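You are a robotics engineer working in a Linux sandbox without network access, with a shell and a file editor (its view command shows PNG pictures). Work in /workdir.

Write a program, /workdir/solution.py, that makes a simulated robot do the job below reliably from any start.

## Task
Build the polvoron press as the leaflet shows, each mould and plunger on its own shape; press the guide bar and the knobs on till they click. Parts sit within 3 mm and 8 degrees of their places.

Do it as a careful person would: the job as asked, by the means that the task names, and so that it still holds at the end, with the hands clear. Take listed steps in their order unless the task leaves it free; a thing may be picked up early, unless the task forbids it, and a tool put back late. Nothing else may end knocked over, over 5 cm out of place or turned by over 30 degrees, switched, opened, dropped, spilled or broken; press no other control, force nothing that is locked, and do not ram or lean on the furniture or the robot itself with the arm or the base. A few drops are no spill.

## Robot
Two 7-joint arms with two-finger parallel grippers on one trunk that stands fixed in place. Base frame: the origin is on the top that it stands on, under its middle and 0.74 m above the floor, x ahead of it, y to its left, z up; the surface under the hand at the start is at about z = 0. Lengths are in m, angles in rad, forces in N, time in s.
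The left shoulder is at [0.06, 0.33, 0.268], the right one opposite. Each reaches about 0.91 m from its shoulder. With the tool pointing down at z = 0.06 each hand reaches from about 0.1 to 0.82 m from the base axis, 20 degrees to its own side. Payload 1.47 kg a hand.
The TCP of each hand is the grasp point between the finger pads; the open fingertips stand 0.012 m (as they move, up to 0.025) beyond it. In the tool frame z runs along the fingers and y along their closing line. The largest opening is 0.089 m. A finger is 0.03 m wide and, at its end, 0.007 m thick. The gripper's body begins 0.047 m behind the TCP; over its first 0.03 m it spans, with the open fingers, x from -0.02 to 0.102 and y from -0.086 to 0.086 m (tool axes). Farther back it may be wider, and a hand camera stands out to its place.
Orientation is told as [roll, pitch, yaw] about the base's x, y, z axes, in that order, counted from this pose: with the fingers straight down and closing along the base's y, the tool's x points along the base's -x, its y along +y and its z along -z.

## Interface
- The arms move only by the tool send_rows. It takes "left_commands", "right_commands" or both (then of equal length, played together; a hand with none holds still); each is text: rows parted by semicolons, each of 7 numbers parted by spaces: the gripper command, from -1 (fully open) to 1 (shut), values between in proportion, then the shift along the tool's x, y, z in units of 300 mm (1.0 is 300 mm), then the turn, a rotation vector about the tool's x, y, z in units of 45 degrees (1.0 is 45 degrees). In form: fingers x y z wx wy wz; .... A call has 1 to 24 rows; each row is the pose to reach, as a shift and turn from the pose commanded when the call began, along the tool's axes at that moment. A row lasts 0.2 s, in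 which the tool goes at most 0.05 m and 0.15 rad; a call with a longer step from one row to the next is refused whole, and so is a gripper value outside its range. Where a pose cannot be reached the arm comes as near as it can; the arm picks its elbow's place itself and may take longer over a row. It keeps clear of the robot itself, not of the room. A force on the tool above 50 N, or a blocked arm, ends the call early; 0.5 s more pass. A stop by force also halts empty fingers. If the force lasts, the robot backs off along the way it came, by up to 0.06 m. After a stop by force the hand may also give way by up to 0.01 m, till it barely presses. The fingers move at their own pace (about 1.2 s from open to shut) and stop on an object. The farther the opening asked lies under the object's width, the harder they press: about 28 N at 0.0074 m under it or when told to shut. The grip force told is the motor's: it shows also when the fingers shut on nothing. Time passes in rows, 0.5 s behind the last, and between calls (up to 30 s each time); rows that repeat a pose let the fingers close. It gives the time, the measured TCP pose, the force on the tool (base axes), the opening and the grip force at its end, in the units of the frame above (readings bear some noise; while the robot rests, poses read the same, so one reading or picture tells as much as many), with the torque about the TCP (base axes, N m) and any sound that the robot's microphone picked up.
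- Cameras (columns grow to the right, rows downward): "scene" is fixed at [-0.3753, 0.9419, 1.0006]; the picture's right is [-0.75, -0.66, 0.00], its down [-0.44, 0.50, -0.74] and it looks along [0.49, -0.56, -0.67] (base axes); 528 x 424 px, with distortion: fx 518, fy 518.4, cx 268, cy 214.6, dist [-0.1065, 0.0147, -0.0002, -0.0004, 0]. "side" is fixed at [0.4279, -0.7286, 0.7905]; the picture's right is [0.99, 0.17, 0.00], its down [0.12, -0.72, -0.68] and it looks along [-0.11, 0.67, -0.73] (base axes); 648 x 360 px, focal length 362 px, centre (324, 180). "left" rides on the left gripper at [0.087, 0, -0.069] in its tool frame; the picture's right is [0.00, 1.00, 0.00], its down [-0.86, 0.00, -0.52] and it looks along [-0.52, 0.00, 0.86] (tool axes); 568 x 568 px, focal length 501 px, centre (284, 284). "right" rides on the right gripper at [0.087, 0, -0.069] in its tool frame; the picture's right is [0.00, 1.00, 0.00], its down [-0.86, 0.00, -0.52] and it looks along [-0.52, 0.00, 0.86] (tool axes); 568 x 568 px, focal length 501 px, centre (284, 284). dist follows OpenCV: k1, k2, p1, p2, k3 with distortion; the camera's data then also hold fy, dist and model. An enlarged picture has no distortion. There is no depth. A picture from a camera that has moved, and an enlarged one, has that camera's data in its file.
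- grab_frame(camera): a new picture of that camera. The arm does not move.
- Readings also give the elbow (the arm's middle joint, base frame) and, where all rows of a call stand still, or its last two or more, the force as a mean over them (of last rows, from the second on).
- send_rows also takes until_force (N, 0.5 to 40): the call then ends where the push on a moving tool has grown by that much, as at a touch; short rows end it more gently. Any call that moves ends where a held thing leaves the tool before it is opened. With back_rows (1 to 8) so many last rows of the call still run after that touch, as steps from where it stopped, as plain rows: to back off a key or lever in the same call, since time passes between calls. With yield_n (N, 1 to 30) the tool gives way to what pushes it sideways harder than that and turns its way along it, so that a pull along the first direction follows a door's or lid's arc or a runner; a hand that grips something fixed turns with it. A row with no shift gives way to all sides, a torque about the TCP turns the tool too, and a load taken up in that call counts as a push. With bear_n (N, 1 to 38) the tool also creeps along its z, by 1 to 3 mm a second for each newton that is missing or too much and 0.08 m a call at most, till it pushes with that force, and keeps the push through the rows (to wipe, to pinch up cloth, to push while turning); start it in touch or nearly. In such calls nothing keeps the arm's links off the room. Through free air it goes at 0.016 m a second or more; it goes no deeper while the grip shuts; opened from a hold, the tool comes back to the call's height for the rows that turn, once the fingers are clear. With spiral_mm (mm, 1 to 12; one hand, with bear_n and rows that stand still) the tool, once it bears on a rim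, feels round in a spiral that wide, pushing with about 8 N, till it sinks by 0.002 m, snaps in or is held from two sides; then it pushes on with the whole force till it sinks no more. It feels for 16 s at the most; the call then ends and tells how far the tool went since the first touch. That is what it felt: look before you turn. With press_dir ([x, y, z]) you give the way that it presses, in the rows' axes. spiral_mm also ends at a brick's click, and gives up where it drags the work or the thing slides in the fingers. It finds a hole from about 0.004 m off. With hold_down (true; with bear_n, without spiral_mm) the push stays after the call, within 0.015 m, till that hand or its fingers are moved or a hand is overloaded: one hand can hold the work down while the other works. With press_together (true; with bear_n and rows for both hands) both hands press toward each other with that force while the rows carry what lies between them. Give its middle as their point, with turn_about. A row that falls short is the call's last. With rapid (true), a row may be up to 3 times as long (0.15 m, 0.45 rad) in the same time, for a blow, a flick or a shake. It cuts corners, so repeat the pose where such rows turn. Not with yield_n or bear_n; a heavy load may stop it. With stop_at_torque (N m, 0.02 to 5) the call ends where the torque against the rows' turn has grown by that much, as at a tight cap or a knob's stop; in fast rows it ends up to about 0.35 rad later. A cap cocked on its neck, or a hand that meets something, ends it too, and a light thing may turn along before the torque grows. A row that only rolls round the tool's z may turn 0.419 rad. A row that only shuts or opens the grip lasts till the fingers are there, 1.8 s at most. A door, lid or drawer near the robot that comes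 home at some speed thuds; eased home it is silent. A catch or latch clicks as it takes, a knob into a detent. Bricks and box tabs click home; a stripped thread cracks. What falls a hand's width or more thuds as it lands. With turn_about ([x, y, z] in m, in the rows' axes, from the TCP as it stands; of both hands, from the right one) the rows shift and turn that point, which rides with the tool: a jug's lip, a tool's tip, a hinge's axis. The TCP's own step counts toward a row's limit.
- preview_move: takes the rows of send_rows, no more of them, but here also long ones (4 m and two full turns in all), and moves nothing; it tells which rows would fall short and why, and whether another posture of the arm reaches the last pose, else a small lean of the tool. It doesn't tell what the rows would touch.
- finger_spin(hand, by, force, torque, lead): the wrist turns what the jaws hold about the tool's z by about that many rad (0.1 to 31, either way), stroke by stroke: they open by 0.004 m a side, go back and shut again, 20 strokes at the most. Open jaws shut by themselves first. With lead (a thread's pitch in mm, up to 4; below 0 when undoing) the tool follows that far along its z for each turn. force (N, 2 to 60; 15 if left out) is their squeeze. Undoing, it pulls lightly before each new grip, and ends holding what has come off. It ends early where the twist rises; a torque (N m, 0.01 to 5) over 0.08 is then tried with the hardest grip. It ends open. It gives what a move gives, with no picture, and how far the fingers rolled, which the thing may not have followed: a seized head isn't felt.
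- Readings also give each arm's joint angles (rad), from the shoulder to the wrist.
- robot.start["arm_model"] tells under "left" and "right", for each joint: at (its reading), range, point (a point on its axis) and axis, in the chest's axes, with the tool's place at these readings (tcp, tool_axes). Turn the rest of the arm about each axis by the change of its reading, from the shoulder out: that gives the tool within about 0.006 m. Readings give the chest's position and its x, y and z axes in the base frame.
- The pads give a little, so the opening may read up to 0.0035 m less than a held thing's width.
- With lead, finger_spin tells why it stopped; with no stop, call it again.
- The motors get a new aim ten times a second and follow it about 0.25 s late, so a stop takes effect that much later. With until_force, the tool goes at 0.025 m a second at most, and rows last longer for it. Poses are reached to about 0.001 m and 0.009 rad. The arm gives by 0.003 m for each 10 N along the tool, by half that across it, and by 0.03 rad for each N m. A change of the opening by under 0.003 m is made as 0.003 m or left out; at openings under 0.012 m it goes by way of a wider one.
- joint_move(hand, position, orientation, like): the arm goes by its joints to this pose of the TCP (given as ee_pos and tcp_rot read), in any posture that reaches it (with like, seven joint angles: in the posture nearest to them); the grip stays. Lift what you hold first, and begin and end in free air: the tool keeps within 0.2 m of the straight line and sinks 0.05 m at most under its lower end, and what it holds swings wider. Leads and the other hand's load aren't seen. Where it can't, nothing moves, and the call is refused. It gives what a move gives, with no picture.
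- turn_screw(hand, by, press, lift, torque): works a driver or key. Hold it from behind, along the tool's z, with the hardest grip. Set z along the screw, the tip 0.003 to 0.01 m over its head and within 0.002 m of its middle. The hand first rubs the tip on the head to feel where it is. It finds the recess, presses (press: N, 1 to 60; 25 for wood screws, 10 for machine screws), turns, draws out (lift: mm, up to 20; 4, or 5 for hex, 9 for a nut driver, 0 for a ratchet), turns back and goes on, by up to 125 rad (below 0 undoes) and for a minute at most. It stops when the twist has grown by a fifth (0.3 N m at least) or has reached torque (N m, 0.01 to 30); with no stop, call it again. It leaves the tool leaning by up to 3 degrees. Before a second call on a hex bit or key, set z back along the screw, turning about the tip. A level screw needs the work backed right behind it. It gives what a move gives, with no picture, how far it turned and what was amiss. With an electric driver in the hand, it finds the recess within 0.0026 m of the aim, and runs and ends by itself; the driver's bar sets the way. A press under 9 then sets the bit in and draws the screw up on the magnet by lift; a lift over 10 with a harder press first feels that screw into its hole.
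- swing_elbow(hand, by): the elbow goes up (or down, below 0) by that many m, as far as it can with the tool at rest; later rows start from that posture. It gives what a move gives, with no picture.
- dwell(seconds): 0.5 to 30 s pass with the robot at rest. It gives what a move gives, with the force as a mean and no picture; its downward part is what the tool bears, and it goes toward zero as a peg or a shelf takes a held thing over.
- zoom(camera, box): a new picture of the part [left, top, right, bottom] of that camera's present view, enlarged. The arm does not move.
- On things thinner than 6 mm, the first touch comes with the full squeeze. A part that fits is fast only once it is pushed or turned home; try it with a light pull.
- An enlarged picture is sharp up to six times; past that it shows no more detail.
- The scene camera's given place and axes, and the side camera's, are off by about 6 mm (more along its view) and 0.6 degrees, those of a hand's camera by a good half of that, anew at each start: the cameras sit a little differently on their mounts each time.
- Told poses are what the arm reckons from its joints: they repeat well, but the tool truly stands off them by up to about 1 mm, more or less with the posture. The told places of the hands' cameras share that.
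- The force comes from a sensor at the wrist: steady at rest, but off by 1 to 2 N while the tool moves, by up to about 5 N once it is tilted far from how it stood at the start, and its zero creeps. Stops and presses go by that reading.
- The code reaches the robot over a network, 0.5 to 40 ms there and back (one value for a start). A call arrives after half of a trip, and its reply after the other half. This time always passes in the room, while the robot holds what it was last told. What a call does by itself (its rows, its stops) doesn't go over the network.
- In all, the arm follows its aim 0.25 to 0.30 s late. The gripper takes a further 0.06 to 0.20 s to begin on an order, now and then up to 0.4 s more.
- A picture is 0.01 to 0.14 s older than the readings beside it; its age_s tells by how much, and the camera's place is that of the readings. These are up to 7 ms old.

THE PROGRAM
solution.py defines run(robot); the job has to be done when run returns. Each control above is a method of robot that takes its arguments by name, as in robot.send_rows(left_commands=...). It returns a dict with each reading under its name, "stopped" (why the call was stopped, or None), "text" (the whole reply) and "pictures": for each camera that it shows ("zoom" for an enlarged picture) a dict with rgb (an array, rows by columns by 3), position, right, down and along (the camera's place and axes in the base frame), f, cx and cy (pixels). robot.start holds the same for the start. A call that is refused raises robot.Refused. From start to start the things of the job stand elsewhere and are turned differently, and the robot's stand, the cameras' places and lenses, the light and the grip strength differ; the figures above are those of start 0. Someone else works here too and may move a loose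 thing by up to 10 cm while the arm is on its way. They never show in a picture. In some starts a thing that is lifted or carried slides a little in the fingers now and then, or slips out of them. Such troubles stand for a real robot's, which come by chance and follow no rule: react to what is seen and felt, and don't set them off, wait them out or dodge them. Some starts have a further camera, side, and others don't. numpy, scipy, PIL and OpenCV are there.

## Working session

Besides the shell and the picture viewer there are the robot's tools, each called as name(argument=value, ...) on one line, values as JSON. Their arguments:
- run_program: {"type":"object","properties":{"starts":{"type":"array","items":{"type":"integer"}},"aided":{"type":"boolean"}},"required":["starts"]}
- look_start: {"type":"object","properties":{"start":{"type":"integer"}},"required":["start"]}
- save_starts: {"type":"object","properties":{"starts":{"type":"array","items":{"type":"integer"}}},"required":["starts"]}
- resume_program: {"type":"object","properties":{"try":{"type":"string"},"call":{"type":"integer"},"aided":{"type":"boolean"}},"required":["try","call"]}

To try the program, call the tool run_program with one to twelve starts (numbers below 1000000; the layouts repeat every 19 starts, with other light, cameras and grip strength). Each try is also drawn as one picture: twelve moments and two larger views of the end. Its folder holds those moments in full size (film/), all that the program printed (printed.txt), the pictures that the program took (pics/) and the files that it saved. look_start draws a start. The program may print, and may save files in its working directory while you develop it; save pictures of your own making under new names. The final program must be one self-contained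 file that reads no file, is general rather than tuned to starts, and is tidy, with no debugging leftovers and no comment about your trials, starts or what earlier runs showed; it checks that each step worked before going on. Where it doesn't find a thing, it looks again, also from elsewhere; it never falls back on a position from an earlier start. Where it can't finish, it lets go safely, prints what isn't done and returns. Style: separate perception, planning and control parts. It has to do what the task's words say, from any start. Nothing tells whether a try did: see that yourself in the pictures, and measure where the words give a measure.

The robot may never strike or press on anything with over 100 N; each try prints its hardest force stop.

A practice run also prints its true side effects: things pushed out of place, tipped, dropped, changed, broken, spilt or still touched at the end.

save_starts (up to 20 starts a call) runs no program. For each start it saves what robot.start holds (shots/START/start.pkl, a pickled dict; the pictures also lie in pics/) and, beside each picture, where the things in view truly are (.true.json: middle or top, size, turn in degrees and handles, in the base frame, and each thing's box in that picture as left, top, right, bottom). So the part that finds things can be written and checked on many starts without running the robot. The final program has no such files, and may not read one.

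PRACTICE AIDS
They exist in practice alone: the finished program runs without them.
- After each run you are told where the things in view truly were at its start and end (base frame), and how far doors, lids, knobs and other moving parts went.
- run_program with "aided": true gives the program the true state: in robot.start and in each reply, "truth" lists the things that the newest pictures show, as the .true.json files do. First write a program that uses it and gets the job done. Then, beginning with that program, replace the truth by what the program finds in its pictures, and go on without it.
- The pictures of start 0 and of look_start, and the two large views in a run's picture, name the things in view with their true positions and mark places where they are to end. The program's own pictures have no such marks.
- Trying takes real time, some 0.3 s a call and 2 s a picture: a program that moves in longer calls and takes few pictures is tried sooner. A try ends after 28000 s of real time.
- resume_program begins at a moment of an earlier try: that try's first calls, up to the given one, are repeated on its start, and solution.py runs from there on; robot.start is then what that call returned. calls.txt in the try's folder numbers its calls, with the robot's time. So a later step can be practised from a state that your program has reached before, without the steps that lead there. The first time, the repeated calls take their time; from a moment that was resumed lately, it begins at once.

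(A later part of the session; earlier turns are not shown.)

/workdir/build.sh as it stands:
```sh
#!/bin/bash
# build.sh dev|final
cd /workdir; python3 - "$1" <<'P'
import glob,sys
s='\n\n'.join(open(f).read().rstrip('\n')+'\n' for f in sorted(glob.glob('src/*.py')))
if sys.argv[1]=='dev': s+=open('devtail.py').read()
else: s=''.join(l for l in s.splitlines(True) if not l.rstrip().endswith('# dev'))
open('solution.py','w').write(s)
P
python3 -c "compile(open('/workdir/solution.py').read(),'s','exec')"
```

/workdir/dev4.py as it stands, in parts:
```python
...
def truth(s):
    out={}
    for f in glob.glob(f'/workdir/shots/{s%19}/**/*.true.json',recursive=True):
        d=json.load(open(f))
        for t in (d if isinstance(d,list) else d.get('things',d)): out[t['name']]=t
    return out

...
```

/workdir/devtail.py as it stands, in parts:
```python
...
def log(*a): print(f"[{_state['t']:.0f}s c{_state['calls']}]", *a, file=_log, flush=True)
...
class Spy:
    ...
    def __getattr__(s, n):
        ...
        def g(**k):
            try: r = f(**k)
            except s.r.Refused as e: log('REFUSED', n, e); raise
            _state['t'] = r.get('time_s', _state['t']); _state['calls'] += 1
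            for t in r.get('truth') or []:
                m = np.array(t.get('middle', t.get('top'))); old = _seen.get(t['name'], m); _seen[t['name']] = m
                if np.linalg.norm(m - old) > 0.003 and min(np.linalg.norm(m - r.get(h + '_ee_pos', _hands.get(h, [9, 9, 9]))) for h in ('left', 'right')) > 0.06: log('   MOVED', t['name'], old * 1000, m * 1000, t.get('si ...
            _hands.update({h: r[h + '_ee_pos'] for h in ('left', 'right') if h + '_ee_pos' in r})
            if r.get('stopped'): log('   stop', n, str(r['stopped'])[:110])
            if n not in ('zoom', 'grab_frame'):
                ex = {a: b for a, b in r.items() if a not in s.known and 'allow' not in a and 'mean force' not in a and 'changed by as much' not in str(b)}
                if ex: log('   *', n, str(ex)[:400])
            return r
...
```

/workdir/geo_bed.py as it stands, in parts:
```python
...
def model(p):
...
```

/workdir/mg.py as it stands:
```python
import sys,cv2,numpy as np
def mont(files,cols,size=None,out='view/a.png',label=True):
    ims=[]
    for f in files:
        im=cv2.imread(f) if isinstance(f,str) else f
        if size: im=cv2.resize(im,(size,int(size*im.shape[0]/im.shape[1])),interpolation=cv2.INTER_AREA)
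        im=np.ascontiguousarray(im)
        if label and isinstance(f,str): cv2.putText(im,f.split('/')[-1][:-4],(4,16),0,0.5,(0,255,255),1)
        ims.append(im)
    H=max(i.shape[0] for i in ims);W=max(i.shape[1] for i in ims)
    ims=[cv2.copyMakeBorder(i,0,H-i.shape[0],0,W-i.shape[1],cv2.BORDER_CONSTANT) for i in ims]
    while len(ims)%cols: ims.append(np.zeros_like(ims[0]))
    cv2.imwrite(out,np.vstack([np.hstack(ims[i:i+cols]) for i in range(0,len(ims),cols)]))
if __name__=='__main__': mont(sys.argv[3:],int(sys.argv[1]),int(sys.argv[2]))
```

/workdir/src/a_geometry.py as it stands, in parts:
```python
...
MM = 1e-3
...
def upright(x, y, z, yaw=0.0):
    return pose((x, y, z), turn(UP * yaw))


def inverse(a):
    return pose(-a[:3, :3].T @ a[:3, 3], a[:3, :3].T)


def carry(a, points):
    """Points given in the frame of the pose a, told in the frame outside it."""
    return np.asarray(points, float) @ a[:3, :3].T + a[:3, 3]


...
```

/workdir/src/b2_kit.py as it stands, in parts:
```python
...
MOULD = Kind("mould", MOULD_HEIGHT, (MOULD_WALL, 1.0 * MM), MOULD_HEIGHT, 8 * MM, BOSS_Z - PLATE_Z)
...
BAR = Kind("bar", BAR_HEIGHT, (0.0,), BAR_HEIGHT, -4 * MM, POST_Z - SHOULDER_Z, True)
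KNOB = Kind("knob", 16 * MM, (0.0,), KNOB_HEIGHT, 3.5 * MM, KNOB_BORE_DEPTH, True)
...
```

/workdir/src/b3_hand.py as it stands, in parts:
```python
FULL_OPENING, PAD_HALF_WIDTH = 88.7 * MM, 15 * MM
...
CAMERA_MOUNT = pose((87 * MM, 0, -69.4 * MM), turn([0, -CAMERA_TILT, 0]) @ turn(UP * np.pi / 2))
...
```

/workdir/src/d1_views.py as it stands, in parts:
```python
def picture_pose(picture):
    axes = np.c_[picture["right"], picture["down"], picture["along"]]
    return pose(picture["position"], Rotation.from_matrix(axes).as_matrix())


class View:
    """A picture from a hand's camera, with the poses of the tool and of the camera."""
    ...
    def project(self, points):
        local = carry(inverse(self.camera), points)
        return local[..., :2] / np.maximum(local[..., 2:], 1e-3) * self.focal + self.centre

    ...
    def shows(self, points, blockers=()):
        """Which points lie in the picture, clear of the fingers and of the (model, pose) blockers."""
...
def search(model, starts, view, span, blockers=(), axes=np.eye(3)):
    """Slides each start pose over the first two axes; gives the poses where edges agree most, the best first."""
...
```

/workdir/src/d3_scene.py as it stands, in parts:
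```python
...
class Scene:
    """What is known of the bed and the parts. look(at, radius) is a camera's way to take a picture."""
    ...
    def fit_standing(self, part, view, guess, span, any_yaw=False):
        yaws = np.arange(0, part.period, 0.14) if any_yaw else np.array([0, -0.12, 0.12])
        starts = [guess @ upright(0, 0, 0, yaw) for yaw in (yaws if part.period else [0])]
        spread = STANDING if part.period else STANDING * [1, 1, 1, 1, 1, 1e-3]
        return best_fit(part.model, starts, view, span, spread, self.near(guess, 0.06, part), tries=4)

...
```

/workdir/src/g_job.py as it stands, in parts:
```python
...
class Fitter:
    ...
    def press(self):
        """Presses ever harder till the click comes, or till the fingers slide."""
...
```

```bash
cd /workdir && python3 -c "
import json,glob
d=json.load(open(glob.glob('shots/0/**/*scene*.true.json',recursive=True)[0])); print(str(d)[:500])"; grep -l "truth" runs/00*/solution.py | head -3; grep -h "truth" runs/00[2-7]*/solution.py | head -5 | cut -c1-200
```

```text
{'time_s': 0.0, 'things': [{'name': 'press bed', 'centre': [0.337, 0.013, 0.055], 'size': [0.314, 0.1, 0.109], 'yaw': 14.0, 'tilt': 0, 'foot_top_z': [0.0, 0.109], 'box': [235, 162, 344, 230]}, {'name': 'round mould', 'centre': [0.433, 0.235, 0.016], 'size': [0.038, 0.038, 0.024], 'yaw': -144.0, 'tilt': 0, 'foot_top_z': [0.004, 0.028], 'box': [206, 217, 220, 233]}, {'name': 'round plunger', 'centre': [0.364, -0.173, 0.039], 'size': [0.031, 0.031, 0.078], 'yaw': -155.0, 'tilt': 0, 'foot_top_z': [0
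runs/002_start0/solution.py
runs/003_start0/solution.py
runs/004_start0/solution.py
    print(robot.start.get('truth'))
    T={t['name']:t for t in robot.start['truth']}
    known=set(st)|{'truth'}
    T={t['name']:t for t in robot.start['truth']}
    T={t['name']:t for t in robot.start['truth']}
```

```bash
cd /workdir && sed -i "s/t.get('middle', t.get('top'))/t.get('centre', [0, 0, 0])/; s/m \* 1000, t.get('size'))/m * 1000, 'tilt', t.get('tilt'))/" devtail.py && ./build.sh dev
```

```text
(no output)
```

run_program(starts=[40,41,42,43], aided=true)

```text
start 40: the program ran to its end; ended at 606 s after 580 calls; force stops 0; side effects: none; picture: runs/011_start40/film.png
truly, at the start (base frame, m): press bed middle [0.342, -0.103, 0.055], turned -92.0 degrees; round mould middle [0.478, 0.128, 0.016], turned 59.0 degrees; round plunger middle [0.46, -0.42, 0.043], turned -105.0 degrees; square mould middle [0.216, 0.055, 0.012], turned 26.0 degrees; square plunger middle [0.483, -0.244, 0.039], turned -161.0 degrees; oval mould middle [0.355, 0.208, 0.016], turned -52.0 degrees; oval plunger middle [0.175, -0.299, 0.039], turned 155.0 degrees; triangular mould middle [0.34, 0.107, 0.016], turned 77.0 degrees; triangular plunger middle [0.244, -0.436, 0.043], turned 16.0 degrees; six-sided mould middle [0.239, 0.197, 0.016], turned -124.0 degrees; six-sided plunger middle [0.394, -0.326, 0.043], turned 67.0 degrees; red knob middle [0.411, 0.288, 0.014], turned -90.0 degrees; blue knob middle [0.097, 0.2, 0.01], turned 47.0 degrees; yellow knob middle [0.467, 0.288, 0.014], turned -90.0 degrees; green knob middle [0.299, 0.288, 0.014], turned -90.0 degrees; purple knob middle [0.355, 0.288, 0.014], turned -90.0 degrees
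truly, at the end (base frame, m): press bed middle [0.342, -0.103, 0.055], turned -92.0 degrees; round mould middle [0.345, 0.0, 0.032], turned 117.0 degrees; round plunger middle [0.345, 0.0, 0.064], turned -49.0 degrees; square mould middle [0.344, -0.051, 0.032], turned -2.0 degrees; square plunger middle [0.343, -0.051, 0.064], turned -92.0 degrees; oval mould middle [0.342, -0.103, 0.032], turned -91.0 degrees; oval plunger middle [0.343, -0.103, 0.064], turned -91.0 degrees; triangular mould middle [0.339, -0.151, 0.032], turned 28.0 degrees; triangular plunger middle [0.339, -0.158, 0.064], turned 148.0 degrees; six-sided mould middle [0.339, -0.207, 0.032], turned -32.0 degrees; six-sided plunger middle [0.339, -0.207, 0.064], turned 89.0 degrees; red knob middle [0.345, 0.0, 0.103], turned -136.0 degrees; blue knob middle [0.097, 0.2, 0.01], turned 47.0 degrees; yellow knob middle [0.343, -0.103, 0.103], turned -136.0 degrees; green knob middle [0.341, -0.155, 0.103], turned -136.0 degrees; purple knob middle [0.339, -0.207, 0.103], turned -151.0 degrees
Not done: blue knob

start 41: the program crashed; ended at 412 s after 396 calls; force stops 0; side effects: polvoron bar is still touched; picture: runs/011_start41/film.png
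truly, at the start (base frame, m): press bed middle [0.315, -0.143, 0.055], turned -12.0 degrees; round mould middle [0.226, 0.035, 0.012], turned 172.0 degrees; round plunger middle [0.348, -0.439, 0.043], turned -167.0 degrees; square mould middle [0.389, 0.135, 0.016], turned -13.0 degrees; square plunger middle [0.412, -0.326, 0.043], turned -20.0 degrees; oval mould middle [0.48, 0.191, 0.016], turned -94.0 degrees; oval plunger middle [0.248, -0.314, 0.043], turned -15.0 degrees; triangular mould middle [0.275, 0.211, 0.016], turned 160.0 degrees; triangular plunger middle [0.437, -0.405, 0.043], turned 178.0 degrees; six-sided mould middle [0.483, 0.124, 0.016], turned 74.0 degrees; six-sided plunger middle [0.329, -0.368, 0.043], turned -151.0 degrees; red knob middle [0.411, 0.288, 0.014], turned -90.0 degrees; blue knob middle [0.132, 0.16, 0.01], turned 36.0 degrees; yellow knob middle [0.467, 0.288, 0.014], turned -90.0 degrees; green knob middle [0.299, 0.288, 0.014], turned -90.0 degrees; purple knob middle [0.355, 0.288, 0.014], turned -90.0 degrees
truly, at the end (base frame, m): press bed middle [0.315, -0.143, 0.055], turned -12.0 degrees; round mould middle [0.213, -0.12, 0.032], turned 144.0 degrees; round plunger middle [0.213, -0.12, 0.064], turned -101.0 degrees; square mould middle [0.264, -0.131, 0.032], turned -12.0 degrees; square plunger middle [0.264, -0.131, 0.064], turned -13.0 degrees; oval mould middle [0.315, -0.142, 0.032], turned 168.0 degrees; oval plunger middle [0.315, -0.142, 0.064], turned -12.0 degrees; triangular mould middle [0.362, -0.155, 0.032], turned 108.0 degrees; triangular plunger middle [0.369, -0.156, 0.064], turned -132.0 degrees; six-sided mould middle [0.417, -0.165, 0.032], turned 48.0 degrees; six-sided plunger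 middle [0.417, -0.165, 0.064], turned -132.0 degrees; red knob middle [0.411, 0.288, 0.014], turned -90.0 degrees; blue knob middle [0.132, 0.16, 0.01], turned 36.0 degrees; yellow knob middle [0.467, 0.288, 0.014], turned -90.0 degrees; green knob middle [0.299, 0.288, 0.014], turned -90.0 degrees; purple knob middle [0.355, 0.288, 0.014], turned -90.0 degrees
Traceback (most recent call last):
  File "solution.py", line 1394, in fit
    seat = self.insert(load, transfer.goal)
  File "solution.py", line 1533, in insert
    seat = self.line_up(load, goal)
  File "solution.py", line 1512, in line_up
    seat = self.measure_seat(load, goal, self.measure_hold(load))
  File "solution.py", line 1506, in measure_seat
    raise Setback("the bed is not where it was")
<run_path>.Setback: the bed is not where it was

During handling of the above exception, another exception occurred:

Traceback (most recent call last):
  File "solution.py", line 1668, in run
    def run(robot): _run(Spy(robot))
                    ~~~~^^^^^^^^^^^^
  File "solution.py", line 1619, in run
    fitter.fit(part)
    ~~~~~~~~~~^^^^^^
  File "solution.py", line 1396, in fit
    self.put_back(load)
    ~~~~~~~~~~~~~^^^^^^
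  File "solution.py", line 1587, in put_back
    self.measure_hold(load)
    ~~~~~~~~~~~~~~~~~^^^^^^
  File "solution.py", line 1489, in measure_hold
    fit = self.scene.fit_held(part, view, load.hold)
  File "solution.py", line 921, in fit_held
    fit = refine(part.model, view.tool @ hold, [view], spread, blockers, axes=axes)
  File "solution.py", line 637, in refine
    matches = [m for m in (EdgeMatch.make(view, model, place, blockers, now) for view in views) if m]
                          ^^^^^^^^^^^^^^^^^^^^^^^^^^^^^^^^^^^^^^^^^^^^^^^^^^^^^^^^^^^^^^^^^^^^^
  File "solution.py", line 637, in <genexpr>
    matches = [m for m in (EdgeMatch.make(view, model, place, blockers, now) for view in views) if m]
                           ~~~~~~~~~~~~~~^^^^^^^^^^^^^^^^^^^^^^^^^^^^^^^^^^^
  File "solution.py", line 575, in make
    points, normals, weights = visible_edges(view, model, place, blockers)
                               ~~~~~~~~~~~~~^^^^^^^^^^^^^^^^^^^^^^^^^^^^^^
  File "solution.py", line 557, in visible_edges
    keep = view.shows(points, blockers)
  File "solution.py", line 499, in shows
    local = inverse(place)
  File "solution.py", line 55, in inverse
    return pose(-a[:3, :3].T @ a[:3, 3], a[:3, :3].T)
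                 ~^^^^^^^^
TypeError: 'NoneType' object is not subscriptable

start 42: the program ran to its end; ended at 294 s after 299 calls; force stops 0; side effects: none; picture: runs/011_start42/film.png
truly, at the start (base frame, m): press bed middle [0.333, 0.197, 0.055], turned -168.0 degrees; round mould middle [0.465, 0.405, 0.016], turned 8.0 degrees; round plunger middle [0.333, -0.05, 0.043], turned -115.0 degrees; square mould middle [0.239, 0.501, 0.016], turned 16.0 degrees; square plunger middle [0.412, -0.031, 0.043], turned 18.0 degrees; oval mould middle [0.455, 0.332, 0.012], turned 68.0 degrees; oval plunger middle [0.125, -0.002, 0.039], turned 82.0 degrees; triangular mould middle [0.392, 0.413, 0.016], turned -79.0 degrees; triangular plunger middle [0.492, -0.068, 0.043], turned 120.0 degrees; six-sided mould middle [0.248, 0.331, 0.012], turned -55.0 degrees; six-sided plunger middle [0.259, 0.059, 0.039], turned -142.0 degrees; red knob middle [0.411, 0.588, 0.014], turned -90.0 degrees; blue knob middle [0.132, 0.625, 0.01], turned 61.0 degrees; yellow knob middle [0.467, 0.588, 0.014], turned -90.0 degrees; green knob middle [0.299, 0.588, 0.014], turned -90.0 degrees; purple knob middle [0.355, 0.588, 0.014], turned -90.0 degrees
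truly, at the end (base frame, m): press bed middle [0.333, 0.197, 0.055], turned -168.0 degrees; round mould middle [0.434, 0.22, 0.032], turned -25.0 degrees; round plunger middle [0.333, -0.05, 0.043], turned -115.0 degrees; square mould middle [0.384, 0.209, 0.032], turned -77.0 degrees; square plunger middle [0.412, -0.031, 0.043], turned 18.0 degrees; oval mould middle [0.333, 0.197, 0.032], turned 13.0 degrees; oval plunger middle [0.125, -0.002, 0.039], turned 82.0 degrees; triangular mould middle [0.285, 0.189, 0.032], turned -48.0 degrees; triangular plunger middle [0.492, -0.068, 0.043], turned 120.0 degrees; six-sided mould middle [0.231, 0.175, 0.032], turned -108.0 degrees; six-sided plunger middle [0.259, 0.059, 0.039], turned -142.0 degrees; red knob middle [0.411, 0.594, 0.014], turned -89.0 degrees; blue knob middle [0.132, 0.625, 0.01], turned 61.0 degrees; yellow knob middle [0.467, 0.595, 0.014], turned -89.0 degrees; green knob middle [0.299, 0.592, 0.014], turned -89.0 degrees; purple knob middle [0.355, 0.593, 0.014], turned -89.0 degrees
Not done: oval plunger

start 43: the program ran to its end; ended at 568 s after 538 calls; force stops 0; side effects: none; picture: runs/011_start43/film.png
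truly, at the start (base frame, m): press bed middle [0.345, -0.026, 0.055], turned -27.0 degrees; round mould middle [0.326, 0.194, 0.016], turned -34.0 degrees; round plunger middle [0.429, -0.202, 0.039], turned -178.0 degrees; square mould middle [0.237, 0.166, 0.016], turned 16.0 degrees; square plunger middle [0.246, -0.204, 0.039], turned 80.0 degrees; oval mould middle [0.439, 0.251, 0.016], turned -35.0 degrees; oval plunger middle [0.29, -0.342, 0.043], turned 69.0 degrees; triangular mould middle [0.397, 0.183, 0.016], turned -17.0 degrees; triangular plunger middle [0.438, -0.341, 0.043], turned 171.0 degrees; six-sided mould middle [0.264, 0.276, 0.016], turned -139.0 degrees; six-sided plunger middle [0.497, -0.223, 0.039], turned -151.0 degrees; red knob middle [0.411, 0.338, 0.014], turned -90.0 degrees; blue knob middle [0.225, 0.361, 0.014], turned 14.0 degrees; yellow knob middle [0.467, 0.338, 0.014], turned -90.0 degrees; green knob middle [0.299, 0.338, 0.014], turned -90.0 degrees; purple knob middle [0.355, 0.338, 0.014], turned -90.0 degrees
truly, at the end (base frame, m): press bed middle [0.346, -0.026, 0.055], turned -27.0 degrees; round mould middle [0.253, 0.022, 0.032], turned -62.0 degrees; round plunger middle [0.253, 0.022, 0.064], turned -134.0 degrees; square mould middle [0.3, -0.002, 0.032], turned -27.0 degrees; square plunger middle [0.3, -0.001, 0.064], turned 63.0 degrees; oval mould middle [0.346, -0.026, 0.032], turned -27.0 degrees; oval plunger middle [0.346, -0.027, 0.064], turned 153.0 degrees; triangular mould middle [0.394, -0.053, 0.032], turned -147.0 degrees; triangular plunger middle [0.395, -0.053, 0.064], turned -147.0 degrees; six-sided mould middle [0.438, -0.074, 0.032], turned 95.0 degrees; six-sided plunger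 middle [0.438, -0.074, 0.064], turned -147.0 degrees; red knob middle [0.253, 0.022, 0.103], turned -148.0 degrees; blue knob middle [0.3, -0.001, 0.103], turned -69.0 degrees; yellow knob middle [0.346, -0.027, 0.103], turned -148.0 degrees; green knob middle [0.393, -0.05, 0.103], turned -148.0 degrees; purple knob middle [0.438, -0.074, 0.103], turned -134.0 degrees
```

```bash
cd /workdir; cat > lg.sh <<'E'
#!/bin/bash
# notable log lines
for d in "$@"; do echo "== $d"; grep -E "SETBACK|MOVED|REFUSED|spiral|by joints|calibrated|None\)|stop " $d/log.txt | grep -v "push on the tool\|changed by as much" | cut -c1-${W:-170} | head -${N:-30}; done
E
chmod +x lg.sh; ./lg.sh runs/011_*
```

```text
== runs/011_start40
[25s c21] calibrated right 8 0.78 (340.7 -103.3 0.7 y-92.5 t0.2) (1.3 -0.6 -1.6 y0.6 t0.6)
[45s c38] calibrated left 8 0.95 (341.8 -103.0 0.4 y-91.9 t0.1) (-0.6 -3.8 1.2 y-0.0 t0.3)
[169s c166]    MOVED red knob [411. 288.  14.] [413. 292.  14.] tilt 0
[169s c166]    MOVED yellow knob [467. 288.  14.] [469. 293.  14.] tilt 0
[169s c166]    MOVED green knob [299. 288.  14.] [301. 291.  14.] tilt 0
[169s c166]    MOVED purple knob [355. 288.  14.] [357. 291.  14.] tilt 0
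[571s c541] SETBACK blue knob it is not where it was
[581s c552] SETBACK blue knob it is not where it was
[591s c563] SETBACK blue knob it is not where it was
[601s c574] SETBACK blue knob it is not where it was
== runs/011_start41
[26s c21] calibrated right 8 0.93 (315.2 -143.0 0.1 y-12.1 t0.0) (-4.5 -2.7 3.4 y0.0 t0.2)
[45s c38] calibrated left 8 0.88 (314.9 -143.2 0.1 y-12.6 t0.1) (1.9 4.1 9.4 y0.3 t0.2)
[78s c75]    MOVED oval mould [480. 191.  16.] [446. 242.  16.] tilt 0
[79s c78] SETBACK oval mould it is not where it was
== runs/011_start42
[21s c20] calibrated right 8 0.9 (332.0 197.3 0.7 y-168.1 t0.1) (3.8 2.5 4.4 y0.6 t0.1)
[42s c37] calibrated left 8 0.95 (332.4 197.8 0.1 y-167.4 t0.2) (0.2 2.7 -5.2 y-0.2 t0.1)
[174s c180]    MOVED square mould [239. 501.  16.] [241. 505.  16.] tilt 0
[174s c180]    MOVED red knob [411. 588.  14.] [411. 594.  14.] tilt 0
[174s c180]    MOVED yellow knob [467. 588.  14.] [467. 595.  14.] tilt 0
[174s c180]    MOVED green knob [299. 588.  14.] [299. 592.  14.] tilt 0
[174s c180]    MOVED purple knob [355. 588.  14.] [355. 593.  14.] tilt 0
[233s c239] SETBACK oval plunger it is not where it was
[274s c279] REFUSED joint_move it found no way there; nothing moved
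== runs/011_start43
[25s c21] calibrated right 8 0.95 (345.9 -25.1 0.4 y-26.8 t0.0) (-0.7 0.2 -3.8 y-0.3 t0.4)
[45s c38] calibrated left 8 0.91 (346.8 -25.6 0.4 y-27.6 t0.1) (0.6 0.6 -5.0 y0.5 t0.0)
```

```bash
cd /workdir && grep -B4 "SETBACK" runs/011_start40/log.txt | head -6 | cut -c1-200; grep -B3 -A3 "SETBACK" runs/011_start42/log.txt | cut -c1-200; tail -12 runs/011_start41/log.txt | cut -c1-200; grep -B12 -m1 "MOVED" runs/011_start40/log.txt | grep -v "held\|bed\|line" | cut -c1-200;  grep -B22 -m1 "MOVED" runs/011_start42/log.txt | grep -v "held\|bed\|line"| cut -c1-200; python3 mg.py 3 500 $(ls runs/011_start40/*gone.png | head -1) $(ls runs/011_start42/*gone.png | head -1) $(ls runs/011_start42/*find.png | head -1) runs/011_start41/*nobed_d.jpg $(ls runs/011_start41/*line_d.jpg | tail -1) $(ls runs/011_start40/*find.png | head -1)
```

```text
[559s c530]    * send_rows {'heard': 'snap'}
[559s c530]   press 14 -1.2 [-2.2  3.8 12.8] True
[563s c535]   seated 0.95 70 (1.1 0.5 -2.6 y-0.0 t0.3) True
[563s c535] plan blue knob left 3.47 (94.4 200.5 -4.7 y-0.0 t0.0) 105.0 118.0 pitch 0.5
[571s c541] SETBACK blue knob it is not where it was
[575s c547] plan blue knob left 3.47 (96.1 201.3 -2.5 y-0.0 t0.0) 105.0 118.0 pitch 0.5
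[222s c229]   insert -0.0 [ 0.  -0.4  0.3]
[225s c233]   seated 0.99 114 (-0.3 0.3 -0.1 y0.2 t0.1) False
[225s c233] plan oval plunger left 0.79 (470.9 597.3 3.0 y137.2 t0.0) -103.0 133.0 pitch 0.0
[233s c239] SETBACK oval plunger it is not where it was
[274s c279] REFUSED joint_move it found no way there; nothing moved
[384s c365]     held 0.99 41 (-0.1 0.1 -0.4 y0.1 t0.4)
[384s c366]     bed 0.79 (315.8 -142.9 0.1 y-12.2 t0.1)
[384s c366]   line (0.1 0.1 24.2 y0.5 t0.5)
[387s c368]   insert -1.6 [-0.3  0.1  1.9]
[390s c372]   seated 0.95 46 (0.7 -0.2 0.4 y-0.0 t0.2) False
[390s c372] plan guide bar right 0.4 (356.4 -503.0 13.9 y-179.8 t0.8) -180.0 168.0 pitch 0.01
[395s c379]   confirm (355.4 -502.7 15.3 y-179.9 t0.4)
[398s c384]   confirm (355.3 -503.0 14.9 y-179.8 t0.4)
[400s c386]   down [0. 0. 0.]
[401s c387]   grip 0.0261 0.026 27.4
[406s c391]     held 0.97 76 (-0.3 0.4 -2.4 y0.0 t0.3)
[406s c392]     bed 1.0 (315.7 -143.4 -0.0 y-12.3 t0.0)
[142s c138]   grip 0.0384 0.0382 26.5
[154s c151]   insert -0.3 [-1.6  1.4  6.4]
[157s c155]   seated 0.96 116 (-0.1 0.0 -0.6 y0.0 t0.4) False
[157s c155] plan triangular mould left 2.01 (343.9 107.0 3.6 y76.9 t0.0) 137.0 88.0 pitch 0.0
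[162s c160]   confirm (343.9 106.2 4.1 y76.8 t0.0)
[164s c163]   confirm (343.8 106.0 3.7 y76.8 t0.0)
[167s c165]   down [0. 0. 0.]
[169s c166]    MOVED red knob [411. 288.  14.] [413. 292.  14.] tilt 0
[128s c136]    stop send_rows stopped in row 4 (left hand): the force on the tool changed by as much as was asked; the commanded pose now li
[130s c137]   insert -0.2 [ 0.1 -0.2  0.1]
[133s c141]   seated 0.93 115 (-0.4 0.2 -0.6 y-0.3 t0.1) False
[133s c141] plan round mould left 0.87 (464.1 406.4 4.8 y0.0 t0.0) 45.0 13.0 pitch 0.0
[140s c146]   confirm (464.8 405.7 4.2 y0.0 t0.0)
[143s c149]   confirm (464.7 405.7 4.2 y0.0 t0.1)
[145s c151]   down [0. 0. 0.]
[147s c152]   grip 0.0384 0.0382 28.7
[158s c165]   insert -0.3 [-1.3  0.5  4. ]
[161s c169]   seated 0.93 116 (-0.0 0.1 -0.2 y0.0 t0.2) False
[161s c169] plan triangular mould left 0.87 (387.3 412.8 4.2 y41.5 t0.0) 161.0 -167.0 pitch 0.0
[168s c174]   confirm (387.4 413.1 3.8 y41.5 t0.0)
[170s c177]   confirm (387.2 412.8 3.8 y41.5 t0.0)
[172s c179]   down [0. 0. 0.]
[174s c180]    MOVED square mould [239. 501.  16.] [241. 505.  16.] tilt 0
```

View /workdir/view/a.png

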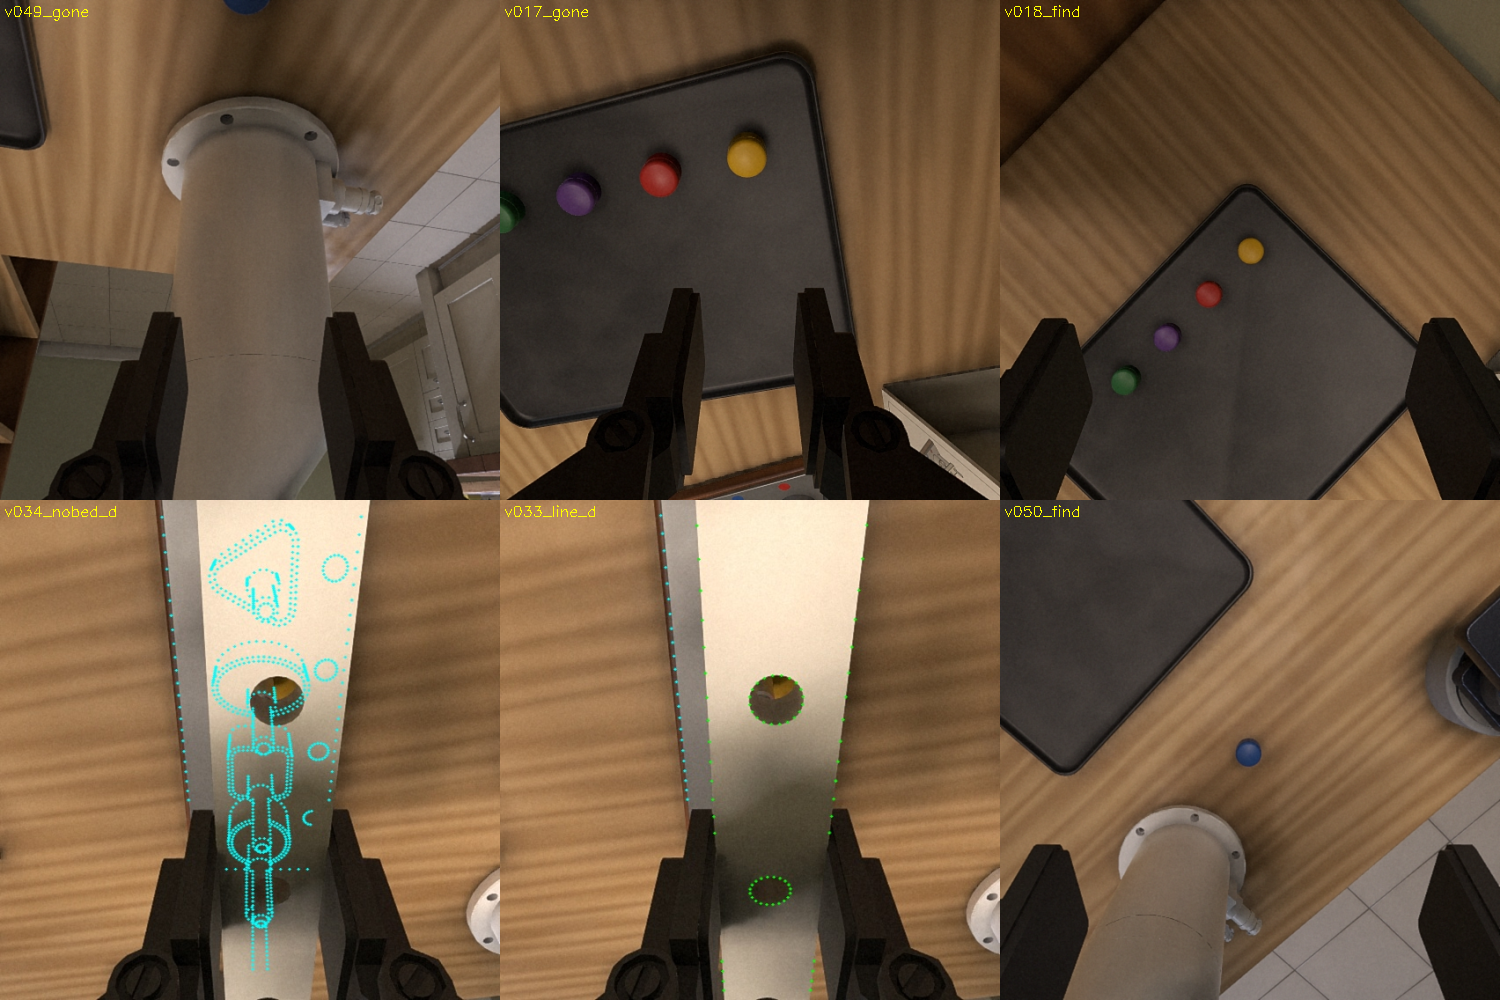

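```bash
cd /workdir && grep survey runs/011_start42/log.txt | cut -c1-900; ls runs/011_start42/pics | wc -l; ls runs/011_start42/pics | sed -n '33,60p' | tr '\n' ' '; grep -c . runs/011_start42/calls.txt; sed -n '38,80p' runs/011_start42/calls.txt | awk '{printf "%s:%s ",$1,$4}'; echo;  sed -n '238,300p' runs/011_start42/calls.txt | awk '{printf "%s:%s ",$1,$4}'
```

```text
[77s c84] survey [('oval mould', '(454.3 333.0 0.3 y68.6 t0.0)'), ('six-sided mould', '(248.1 331.0 -0.5 y5.0 t0.0)'), ('round mould', '(464.1 406.4 4.8 y0.0 t0.0)'), ('triangular mould', '(387.3 412.8 4.2 y41.5 t0.0)'), ('square mould', '(238.0 501.1 3.7 y16.4 t0.0)'), ('oval plunger', '(470.9 597.3 3.0 y137.2 t0.0)'), ('six-sided plunger', '(260.6 60.4 0.7 y38.0 t0.1)'), ('round plunger', '(333.2 -49.5 4.5 y-0.0 t0.1)'), ('triangular plunger', '(496.1 -65.1 2.0 y-0.1 t0.0)'), ('square plunger', '(412.2 -30.3 3.5 y18.4 t0.0)'), ('guide bar', '(275.0 -228.9 17.8 y-157.7 t3.9)'), ('yellow knob', '(130.4 -2.9 1.2 y-0.0 t0.0)'), ('purple knob', '(354.5 588.7 4.0 y-0.0 t0.0)'), ('red knob', '(410.4 591.9 -0.3 y-0.0 t0.0)'), ('green knob', '(298.6 588.3 4.3 y-0.0 t0.0)'), ('blue knob', '(131.0 625.4 -4.0 y-0.0 t0.0)')]
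218
033_zoom.json 033_zoom.png 037_zoom.json 037_zoom.png 038_zoom.json 038_zoom.png 041_zoom.json 041_zoom.png 042_zoom.json 042_zoom.png 047_right.json 047_right.png 048_zoom.json 048_zoom.png 049_zoom.json 049_zoom.png 050_zoom.json 050_zoom.png 051_zoom.json 051_zoom.png 053_zoom.json 053_zoom.png 054_zoom.json 054_zoom.png 058_left.json 058_left.png 059_zoom.json 059_zoom.png 298
38:joint_move 39:send_rows 40:dwell 41:grab_frame 42:zoom 43:zoom 44:zoom 45:zoom 46:zoom 47:zoom 48:joint_move 49:send_rows 50:dwell 51:grab_frame 52:zoom 53:zoom 54:zoom 55:zoom 56:zoom 57:zoom 58:zoom 59:zoom 60:zoom 61:zoom 62:zoom 63:joint_move 64:joint_move 65:send_rows 66:dwell 67:grab_frame 68:zoom 69:zoom 70:zoom 71:zoom 72:zoom 73:joint_move 74:joint_move 75:send_rows 76:dwell 77:grab_frame 78:joint_move 79:send_rows 80:dwell 
238:zoom 239:grab_frame 240:joint_move 241:send_rows 242:dwell 243:grab_frame 244:grab_frame 245:zoom 246:joint_move 247:send_rows 248:dwell 249:grab_frame 250:joint_move 251:send_rows 252:dwell 253:grab_frame 254:joint_move 255:joint_move 256:send_rows 257:dwell 258:grab_frame 259:joint_move 260:joint_move 261:send_rows 262:dwell 263:grab_frame 264:joint_move 265:send_rows 266:dwell 267:grab_frame 268:zoom 269:joint_move 270:send_rows 271:dwell 272:grab_frame 273:zoom 274:zoom 275:joint_move 276:joint_move 277:send_rows 278:dwell 279:grab_frame 280:send_rows 281:send_rows 282:dwell 283:grab_frame 284:joint_move 285:send_rows 286:dwell 287:grab_frame 288:joint_move 289:send_rows 290:dwell 291:grab_frame 292:zoom 293:joint_move 294:joint_move 295:send_rows 296:dwell 297:grab_frame 298:zoom 
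```

```bash
cd /workdir && P=runs/011_start42/pics; cat $P/048_zoom.json | tr -d ' \n' | cut -c1-400; echo; python3 mg.py 8 200 $(ls $P/*.png | sed -n '19,42p')
```

```text
{"position":[0.32,-0.3008,0.4502],"right":[-0.0009,-1.0,-0.0007],"down":[-1.0,0.0009,0.0039],"along":[-0.0039,0.0006,-1.0],"f":2094.2,"cx":396.8,"cy":-597.2,"age_s":0.044}
```

View /workdir/view/a.png

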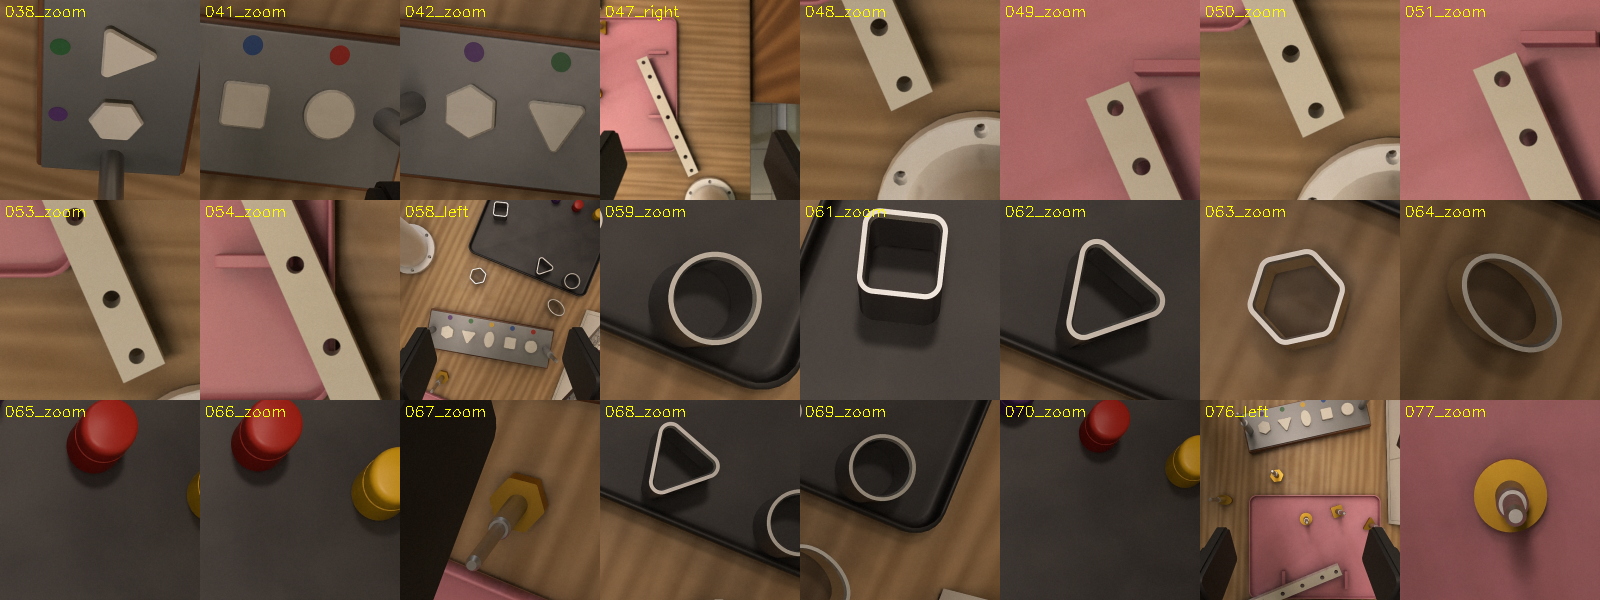

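```bash
cd /workdir && cat > t14.py <<'E'
from dev4 import *
import os
sc=Scene(); rows=[]
def picview(f):
    d=json.load(open(f[:-4]+'.json')); d['rgb']=cv2.imread(f)[:,:,::-1]
    return View(d,picture_pose(d)@inverse(CAMERA_MOUNT),CAMERA_MOUNT,FULL_OPENING)
models=[p for p in sc.parts if p.kind is not BAR][:11]
for run in sys.argv[1:]:
    s=int(run.split('start')[1]); T=truth(s); n=0
    for f in sorted(glob.glob(run+'/pics/*_zoom.png'))[:70]:
        v=picview(f)
        if v.camera[2,3]<0.36: continue
        for name,t in T.items():
            if not any(k in name for k in ('mould','plunger','knob')): continue
            c=np.array(t['centre']); u=v.project(c)
            if np.abs(u-v.size/2).max()>0.25*v.size[0]: continue
            kind=name.split()[-1]
            fits={p.name if p.kind is not KNOB else 'knob':sc.fit_standing(p,v,upright(c[0],c[1],3*MM),8*MM,True) for p in models if (p.kind is MOULD)==(kind=='mould')}
            right='knob' if kind=='knob' else name
            r=fits.pop(right); w=max(fits,key=lambda k:fits[k].rank)
            p=[p for p in sc.parts if p.name==name][0]
            rows.append((kind,name,r.score,r.rank,w,fits[w].score,fits[w].rank,v.shows(carry(r.pose,p.model.skin)).mean(),f))
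pickle.dump(rows,open('t14_%d.pkl'%os.getpid(),'wb'))
E
rm -f t14_*.pkl; (OMP_NUM_THREADS=1 python3 t14.py runs/008_start2* runs/011_start40 & OMP_NUM_THREADS=1 python3 t14.py runs/008_start3* runs/011_start4[123]; wait); cat > t15.py <<'E'
import pickle,glob,numpy as np
rows=sum((pickle.load(open(f,'rb')) for f in glob.glob('t14_*.pkl')),[])
for k in ('mould','plunger','knob'):
    R=[r for r in rows if r[0]==k]; a=np.array([[r[2],r[3],r[5],r[6],r[7]] for r in R])
    print(k,len(R),'right score',np.percentile(a[:,0],[0,5,25,50]).round(2),'wrong score',np.percentile(a[:,2],[50,75,95,100]).round(2),'rank margin',np.percentile(a[:,1]-a[:,3],[0,5,25,50]).round(2))
    for r in R:
        if r[3]-r[6]<0.05 or r[2]<0.7: print('   ',r[1],'%.2f %.2f'%r[2:4],r[4],'%.2f %.2f whole %.2f'%r[5:8],r[8][5:])
E
python3 t15.py
```

```text
mould 22 right score [0.77 0.96 0.98 0.99] wrong score [0.53 0.59 0.65 0.72] rank margin [0.23 0.34 0.41 0.48]
plunger 25 right score [0.92 0.93 0.96 0.97] wrong score [0.67 0.68 0.71 0.72] rank margin [0.16 0.2  0.27 0.29]
knob 20 right score [0.95 0.95 0.97 0.98] wrong score [0.39 0.42 0.44 0.45] rank margin [0.33 0.34 0.4  0.45]
```

```bash
cd /workdir && cat > st.py <<'E'
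import sys,re,numpy as np
# statistics over logs
held=[];bed=[];ins=[];press=[];seat=[];conf=[]
for d in sys.argv[1:]:
    part=''
    for l in open(d+'/log.txt'):
        m=re.search(r'plan (\S+ \S+)',l)
        if m: part=m.group(1)
        num=lambda s:[float(x) for x in re.findall(r'-?\d+\.?\d*',s)]
        tag=d[-7:]+' '+l.split(']')[0].split()[-1]+' '+part
        b=l.split('] ',1)[-1].strip()
        if b.startswith('held'):
            v=num(b); held.append(v[0])
            if v[0]<0.8 or np.linalg.norm(v[2:5])>2 or v[6]>3: print(tag,b)
        elif b.startswith('bed'):
            v=num(b); bed.append(v[0])
            if v[0]<0.55: print(tag,b)
        elif b.startswith('stem'):
            v=num(b)
            if v[0]<0.7 or np.linalg.norm(v[1:3])>2: print(tag,b)
        elif b.startswith('insert') or b.startswith('spiral'):
            v=num(b); ins.append(v[0])
            if abs(v[0])>1.8: print(tag,b)
        elif b.startswith('press') and 'True' in b: press.append((part[-4:],int(num(b)[0])))
        elif b.startswith('seated'):
            v=num(b); seat.append((part.split()[-1],*v[:7]))
            if v[0]<0.75 or np.hypot(*v[2:4])>2 or abs(v[4])>2.5 or v[6]>4 or (part[-4:] in('knob',' bar') and 'False' in b): print(tag,b)
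        elif b.startswith('down'):
            v=num(b)
            if np.linalg.norm(v[:3])>1: print(tag,b)
        elif b.startswith('confirm') and not b.startswith('confirm ('):
            v=num(b); conf.append(v[0])
            if v[0]<0.75: print(tag,b)
p=lambda a:np.percentile(a,[0,5,50,95,100]).round(2) if len(a) else ''
print('held',p(held),'bed',p(bed),'insert',p(ins),'confirm',p(conf)); 
from collections import Counter
print(sorted(Counter(press).items()))
for k in ('mould','plunger','bar','knob'):
    a=np.array([s[1:] for s in seat if s[0]==k])
    if len(a): print(k,len(a),'score',p(a[:,0]),'xy',p(np.hypot(a[:,2],a[:,3]))[2:],'z',p(a[:,4]),'tilt',p(a[:,6])[2:])
E
python3 st.py runs/011_*
```

```text
start40 c170 triangular mould held 0.54 104 (-3.9 -8.1 8.4 y-1.5 t3.9)
start40 c176 triangular mould held 0.58 103 (-7.1 -12.6 12.2 y0.7 t8.8)
start40 c184 triangular mould held 0.77 96 (6.4 11.6 -7.1 y2.6 t5.8)
start40 c190 triangular mould held 0.0 0 (0.0 0.0 0.0 y0.0 t0.0)
start40 c275 six-sided plunger held 0.94 43 (0.3 -0.0 -3.1 y-2.6 t0.7)
start40 c303 round plunger held 1.0 42 (-0.5 0.0 -2.4 y0.0 t0.1)
start40 c387 guide bar down [ 1.1  -0.95  2.09]
start40 c392 guide bar held 0.95 89 (0.2 1.1 -1.7 y-1.0 t0.3)
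start40 c535 green knob seated 0.95 70 (1.1 0.5 -2.6 y-0.0 t0.3) True
start41 c391 guide bar held 0.97 76 (-0.3 0.4 -2.4 y0.0 t0.3)
start42 c184 triangular mould held 0.97 90 (0.2 0.3 -5.5 y0.3 t0.3)
start42 c190 triangular mould held 0.96 94 (0.3 -0.5 -4.5 y-0.1 t0.4)
start43 c229 oval plunger insert -2.5 [ 0.   0.2 -0.7]
start43 c276 round plunger held 1.0 48 (0.2 0.2 -4.7 y0.0 t0.1)
start43 c359 guide bar down [0.21 0.24 4.82]
start43 c364 guide bar held 0.94 103 (-1.0 -0.2 -2.3 y0.5 t0.5)
start43 c428 purple knob held 0.98 35 (0.2 -0.3 5.1 y-0.0 t0.4)
start43 c530 blue knob insert 2.0 [-0.1 -0.2  0.5]
held [0.   0.9  0.98 1.   1.  ] bed [0.61 0.7  0.88 0.97 1.  ] insert [-2.5  -1.68 -0.2   0.78  2.  ] confirm 
[((' bar', 30), 2), (('knob', 14), 3), (('knob', 22), 6)]
mould 20 score [0.83 0.83 0.93 0.99 1.  ] xy [0.42 0.99 1.08] z [-0.6  -0.6  -0.2   0.01  0.2 ] tilt [0.2  0.31 0.4 ]
plunger 15 score [0.92 0.93 0.95 0.97 0.98] xy [1.17 1.84 1.94] z [-0.6  -0.46  1.1   1.79  2.  ] tilt [0.2  0.58 1.  ]
bar 2 score [0.83 0.83 0.84 0.86 0.86] xy [0.47 0.62 0.63] z [-0.4  -0.37 -0.1   0.17  0.2 ] tilt [0.25 0.38 0.4 ]
knob 9 score [0.9  0.92 0.95 0.98 0.98] xy [0.86 1.3  1.36] z [-2.6  -2.48 -1.4  -0.54 -0.1 ] tilt [0.6  1.56 1.6 ]
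```

```bash
cd /workdir && sed -n '/plan triangular mould/,/seated/p' runs/011_start40/log.txt | grep -v MOVED | cut -c1-110; sed -n '/plan purple knob/,/insert/p' runs/011_start43/log.txt | cut -c1-110 | head -7; R=runs/011_start40; python3 mg.py 4 400 $R/v010_line_d.jpg $R/v011_line_d.jpg $R/v012_line_d.jpg $R/v013_line_d.jpg
```

```text
[157s c155] plan triangular mould left 2.01 (343.9 107.0 3.6 y76.9 t0.0) 137.0 88.0 pitch 0.0
[162s c160]   confirm (343.9 106.2 4.1 y76.8 t0.0)
[164s c163]   confirm (343.8 106.0 3.7 y76.8 t0.0)
[167s c165]   down [0. 0. 0.]
[169s c166]   grip 0.0404 0.0382 27.3
[173s c170]     held 0.54 104 (-3.9 -8.1 8.4 y-1.5 t3.9)
[173s c171]     bed 0.89 (341.5 -103.8 0.9 y-91.9 t0.1)
[178s c176]     held 0.58 103 (-7.1 -12.6 12.2 y0.7 t8.8)
[178s c177]     bed 0.84 (341.6 -103.8 0.5 y-92.0 t0.2)
[178s c177]   line (-6.9 -12.3 23.0 y0.7 t8.9)
[182s c180]    stop send_rows stopped in row 3 (left hand): the force on the tool changed by as much as was as
[185s c184]     held 0.77 96 (6.4 11.6 -7.1 y2.6 t5.8)
[185s c185]     bed 0.85 (341.4 -103.9 0.2 y-91.9 t0.1)
[185s c185]   line (5.8 11.6 13.1 y2.9 t5.7)
[190s c190]     held 0.0 0 (0.0 0.0 0.0 y0.0 t0.0)
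[190s c191]     bed 0.84 (341.2 -103.9 -0.0 y-92.1 t0.2)
[190s c191]   line (0.0 -0.6 10.0 y0.2 t0.1)
[192s c193]   insert 1.1 [-1.  -2.2  4.7]
[196s c197]   seated 0.83 108 (0.7 0.7 -0.0 y-0.5 t0.2) False
[435s c413] plan purple knob left 0.25 (356.0 338.3 5.3 y-0.0 t0.0) 180.0 122.0 pitch 0.0
[441s c418]   confirm (355.7 337.8 3.1 y-0.0 t0.0)
[443s c421]   confirm (354.2 337.8 2.1 y-0.0 t0.0)
[446s c423]   down [0. 0. 0.]
[447s c424]   grip 0.0239 0.0237 28.1
[452s c428]     held 0.98 35 (0.2 -0.3 5.1 y-0.0 t0.4)
[452s c429]     bed 0.74 (346.4 -25.3 -0.4 y-27.6 t0.1)
```

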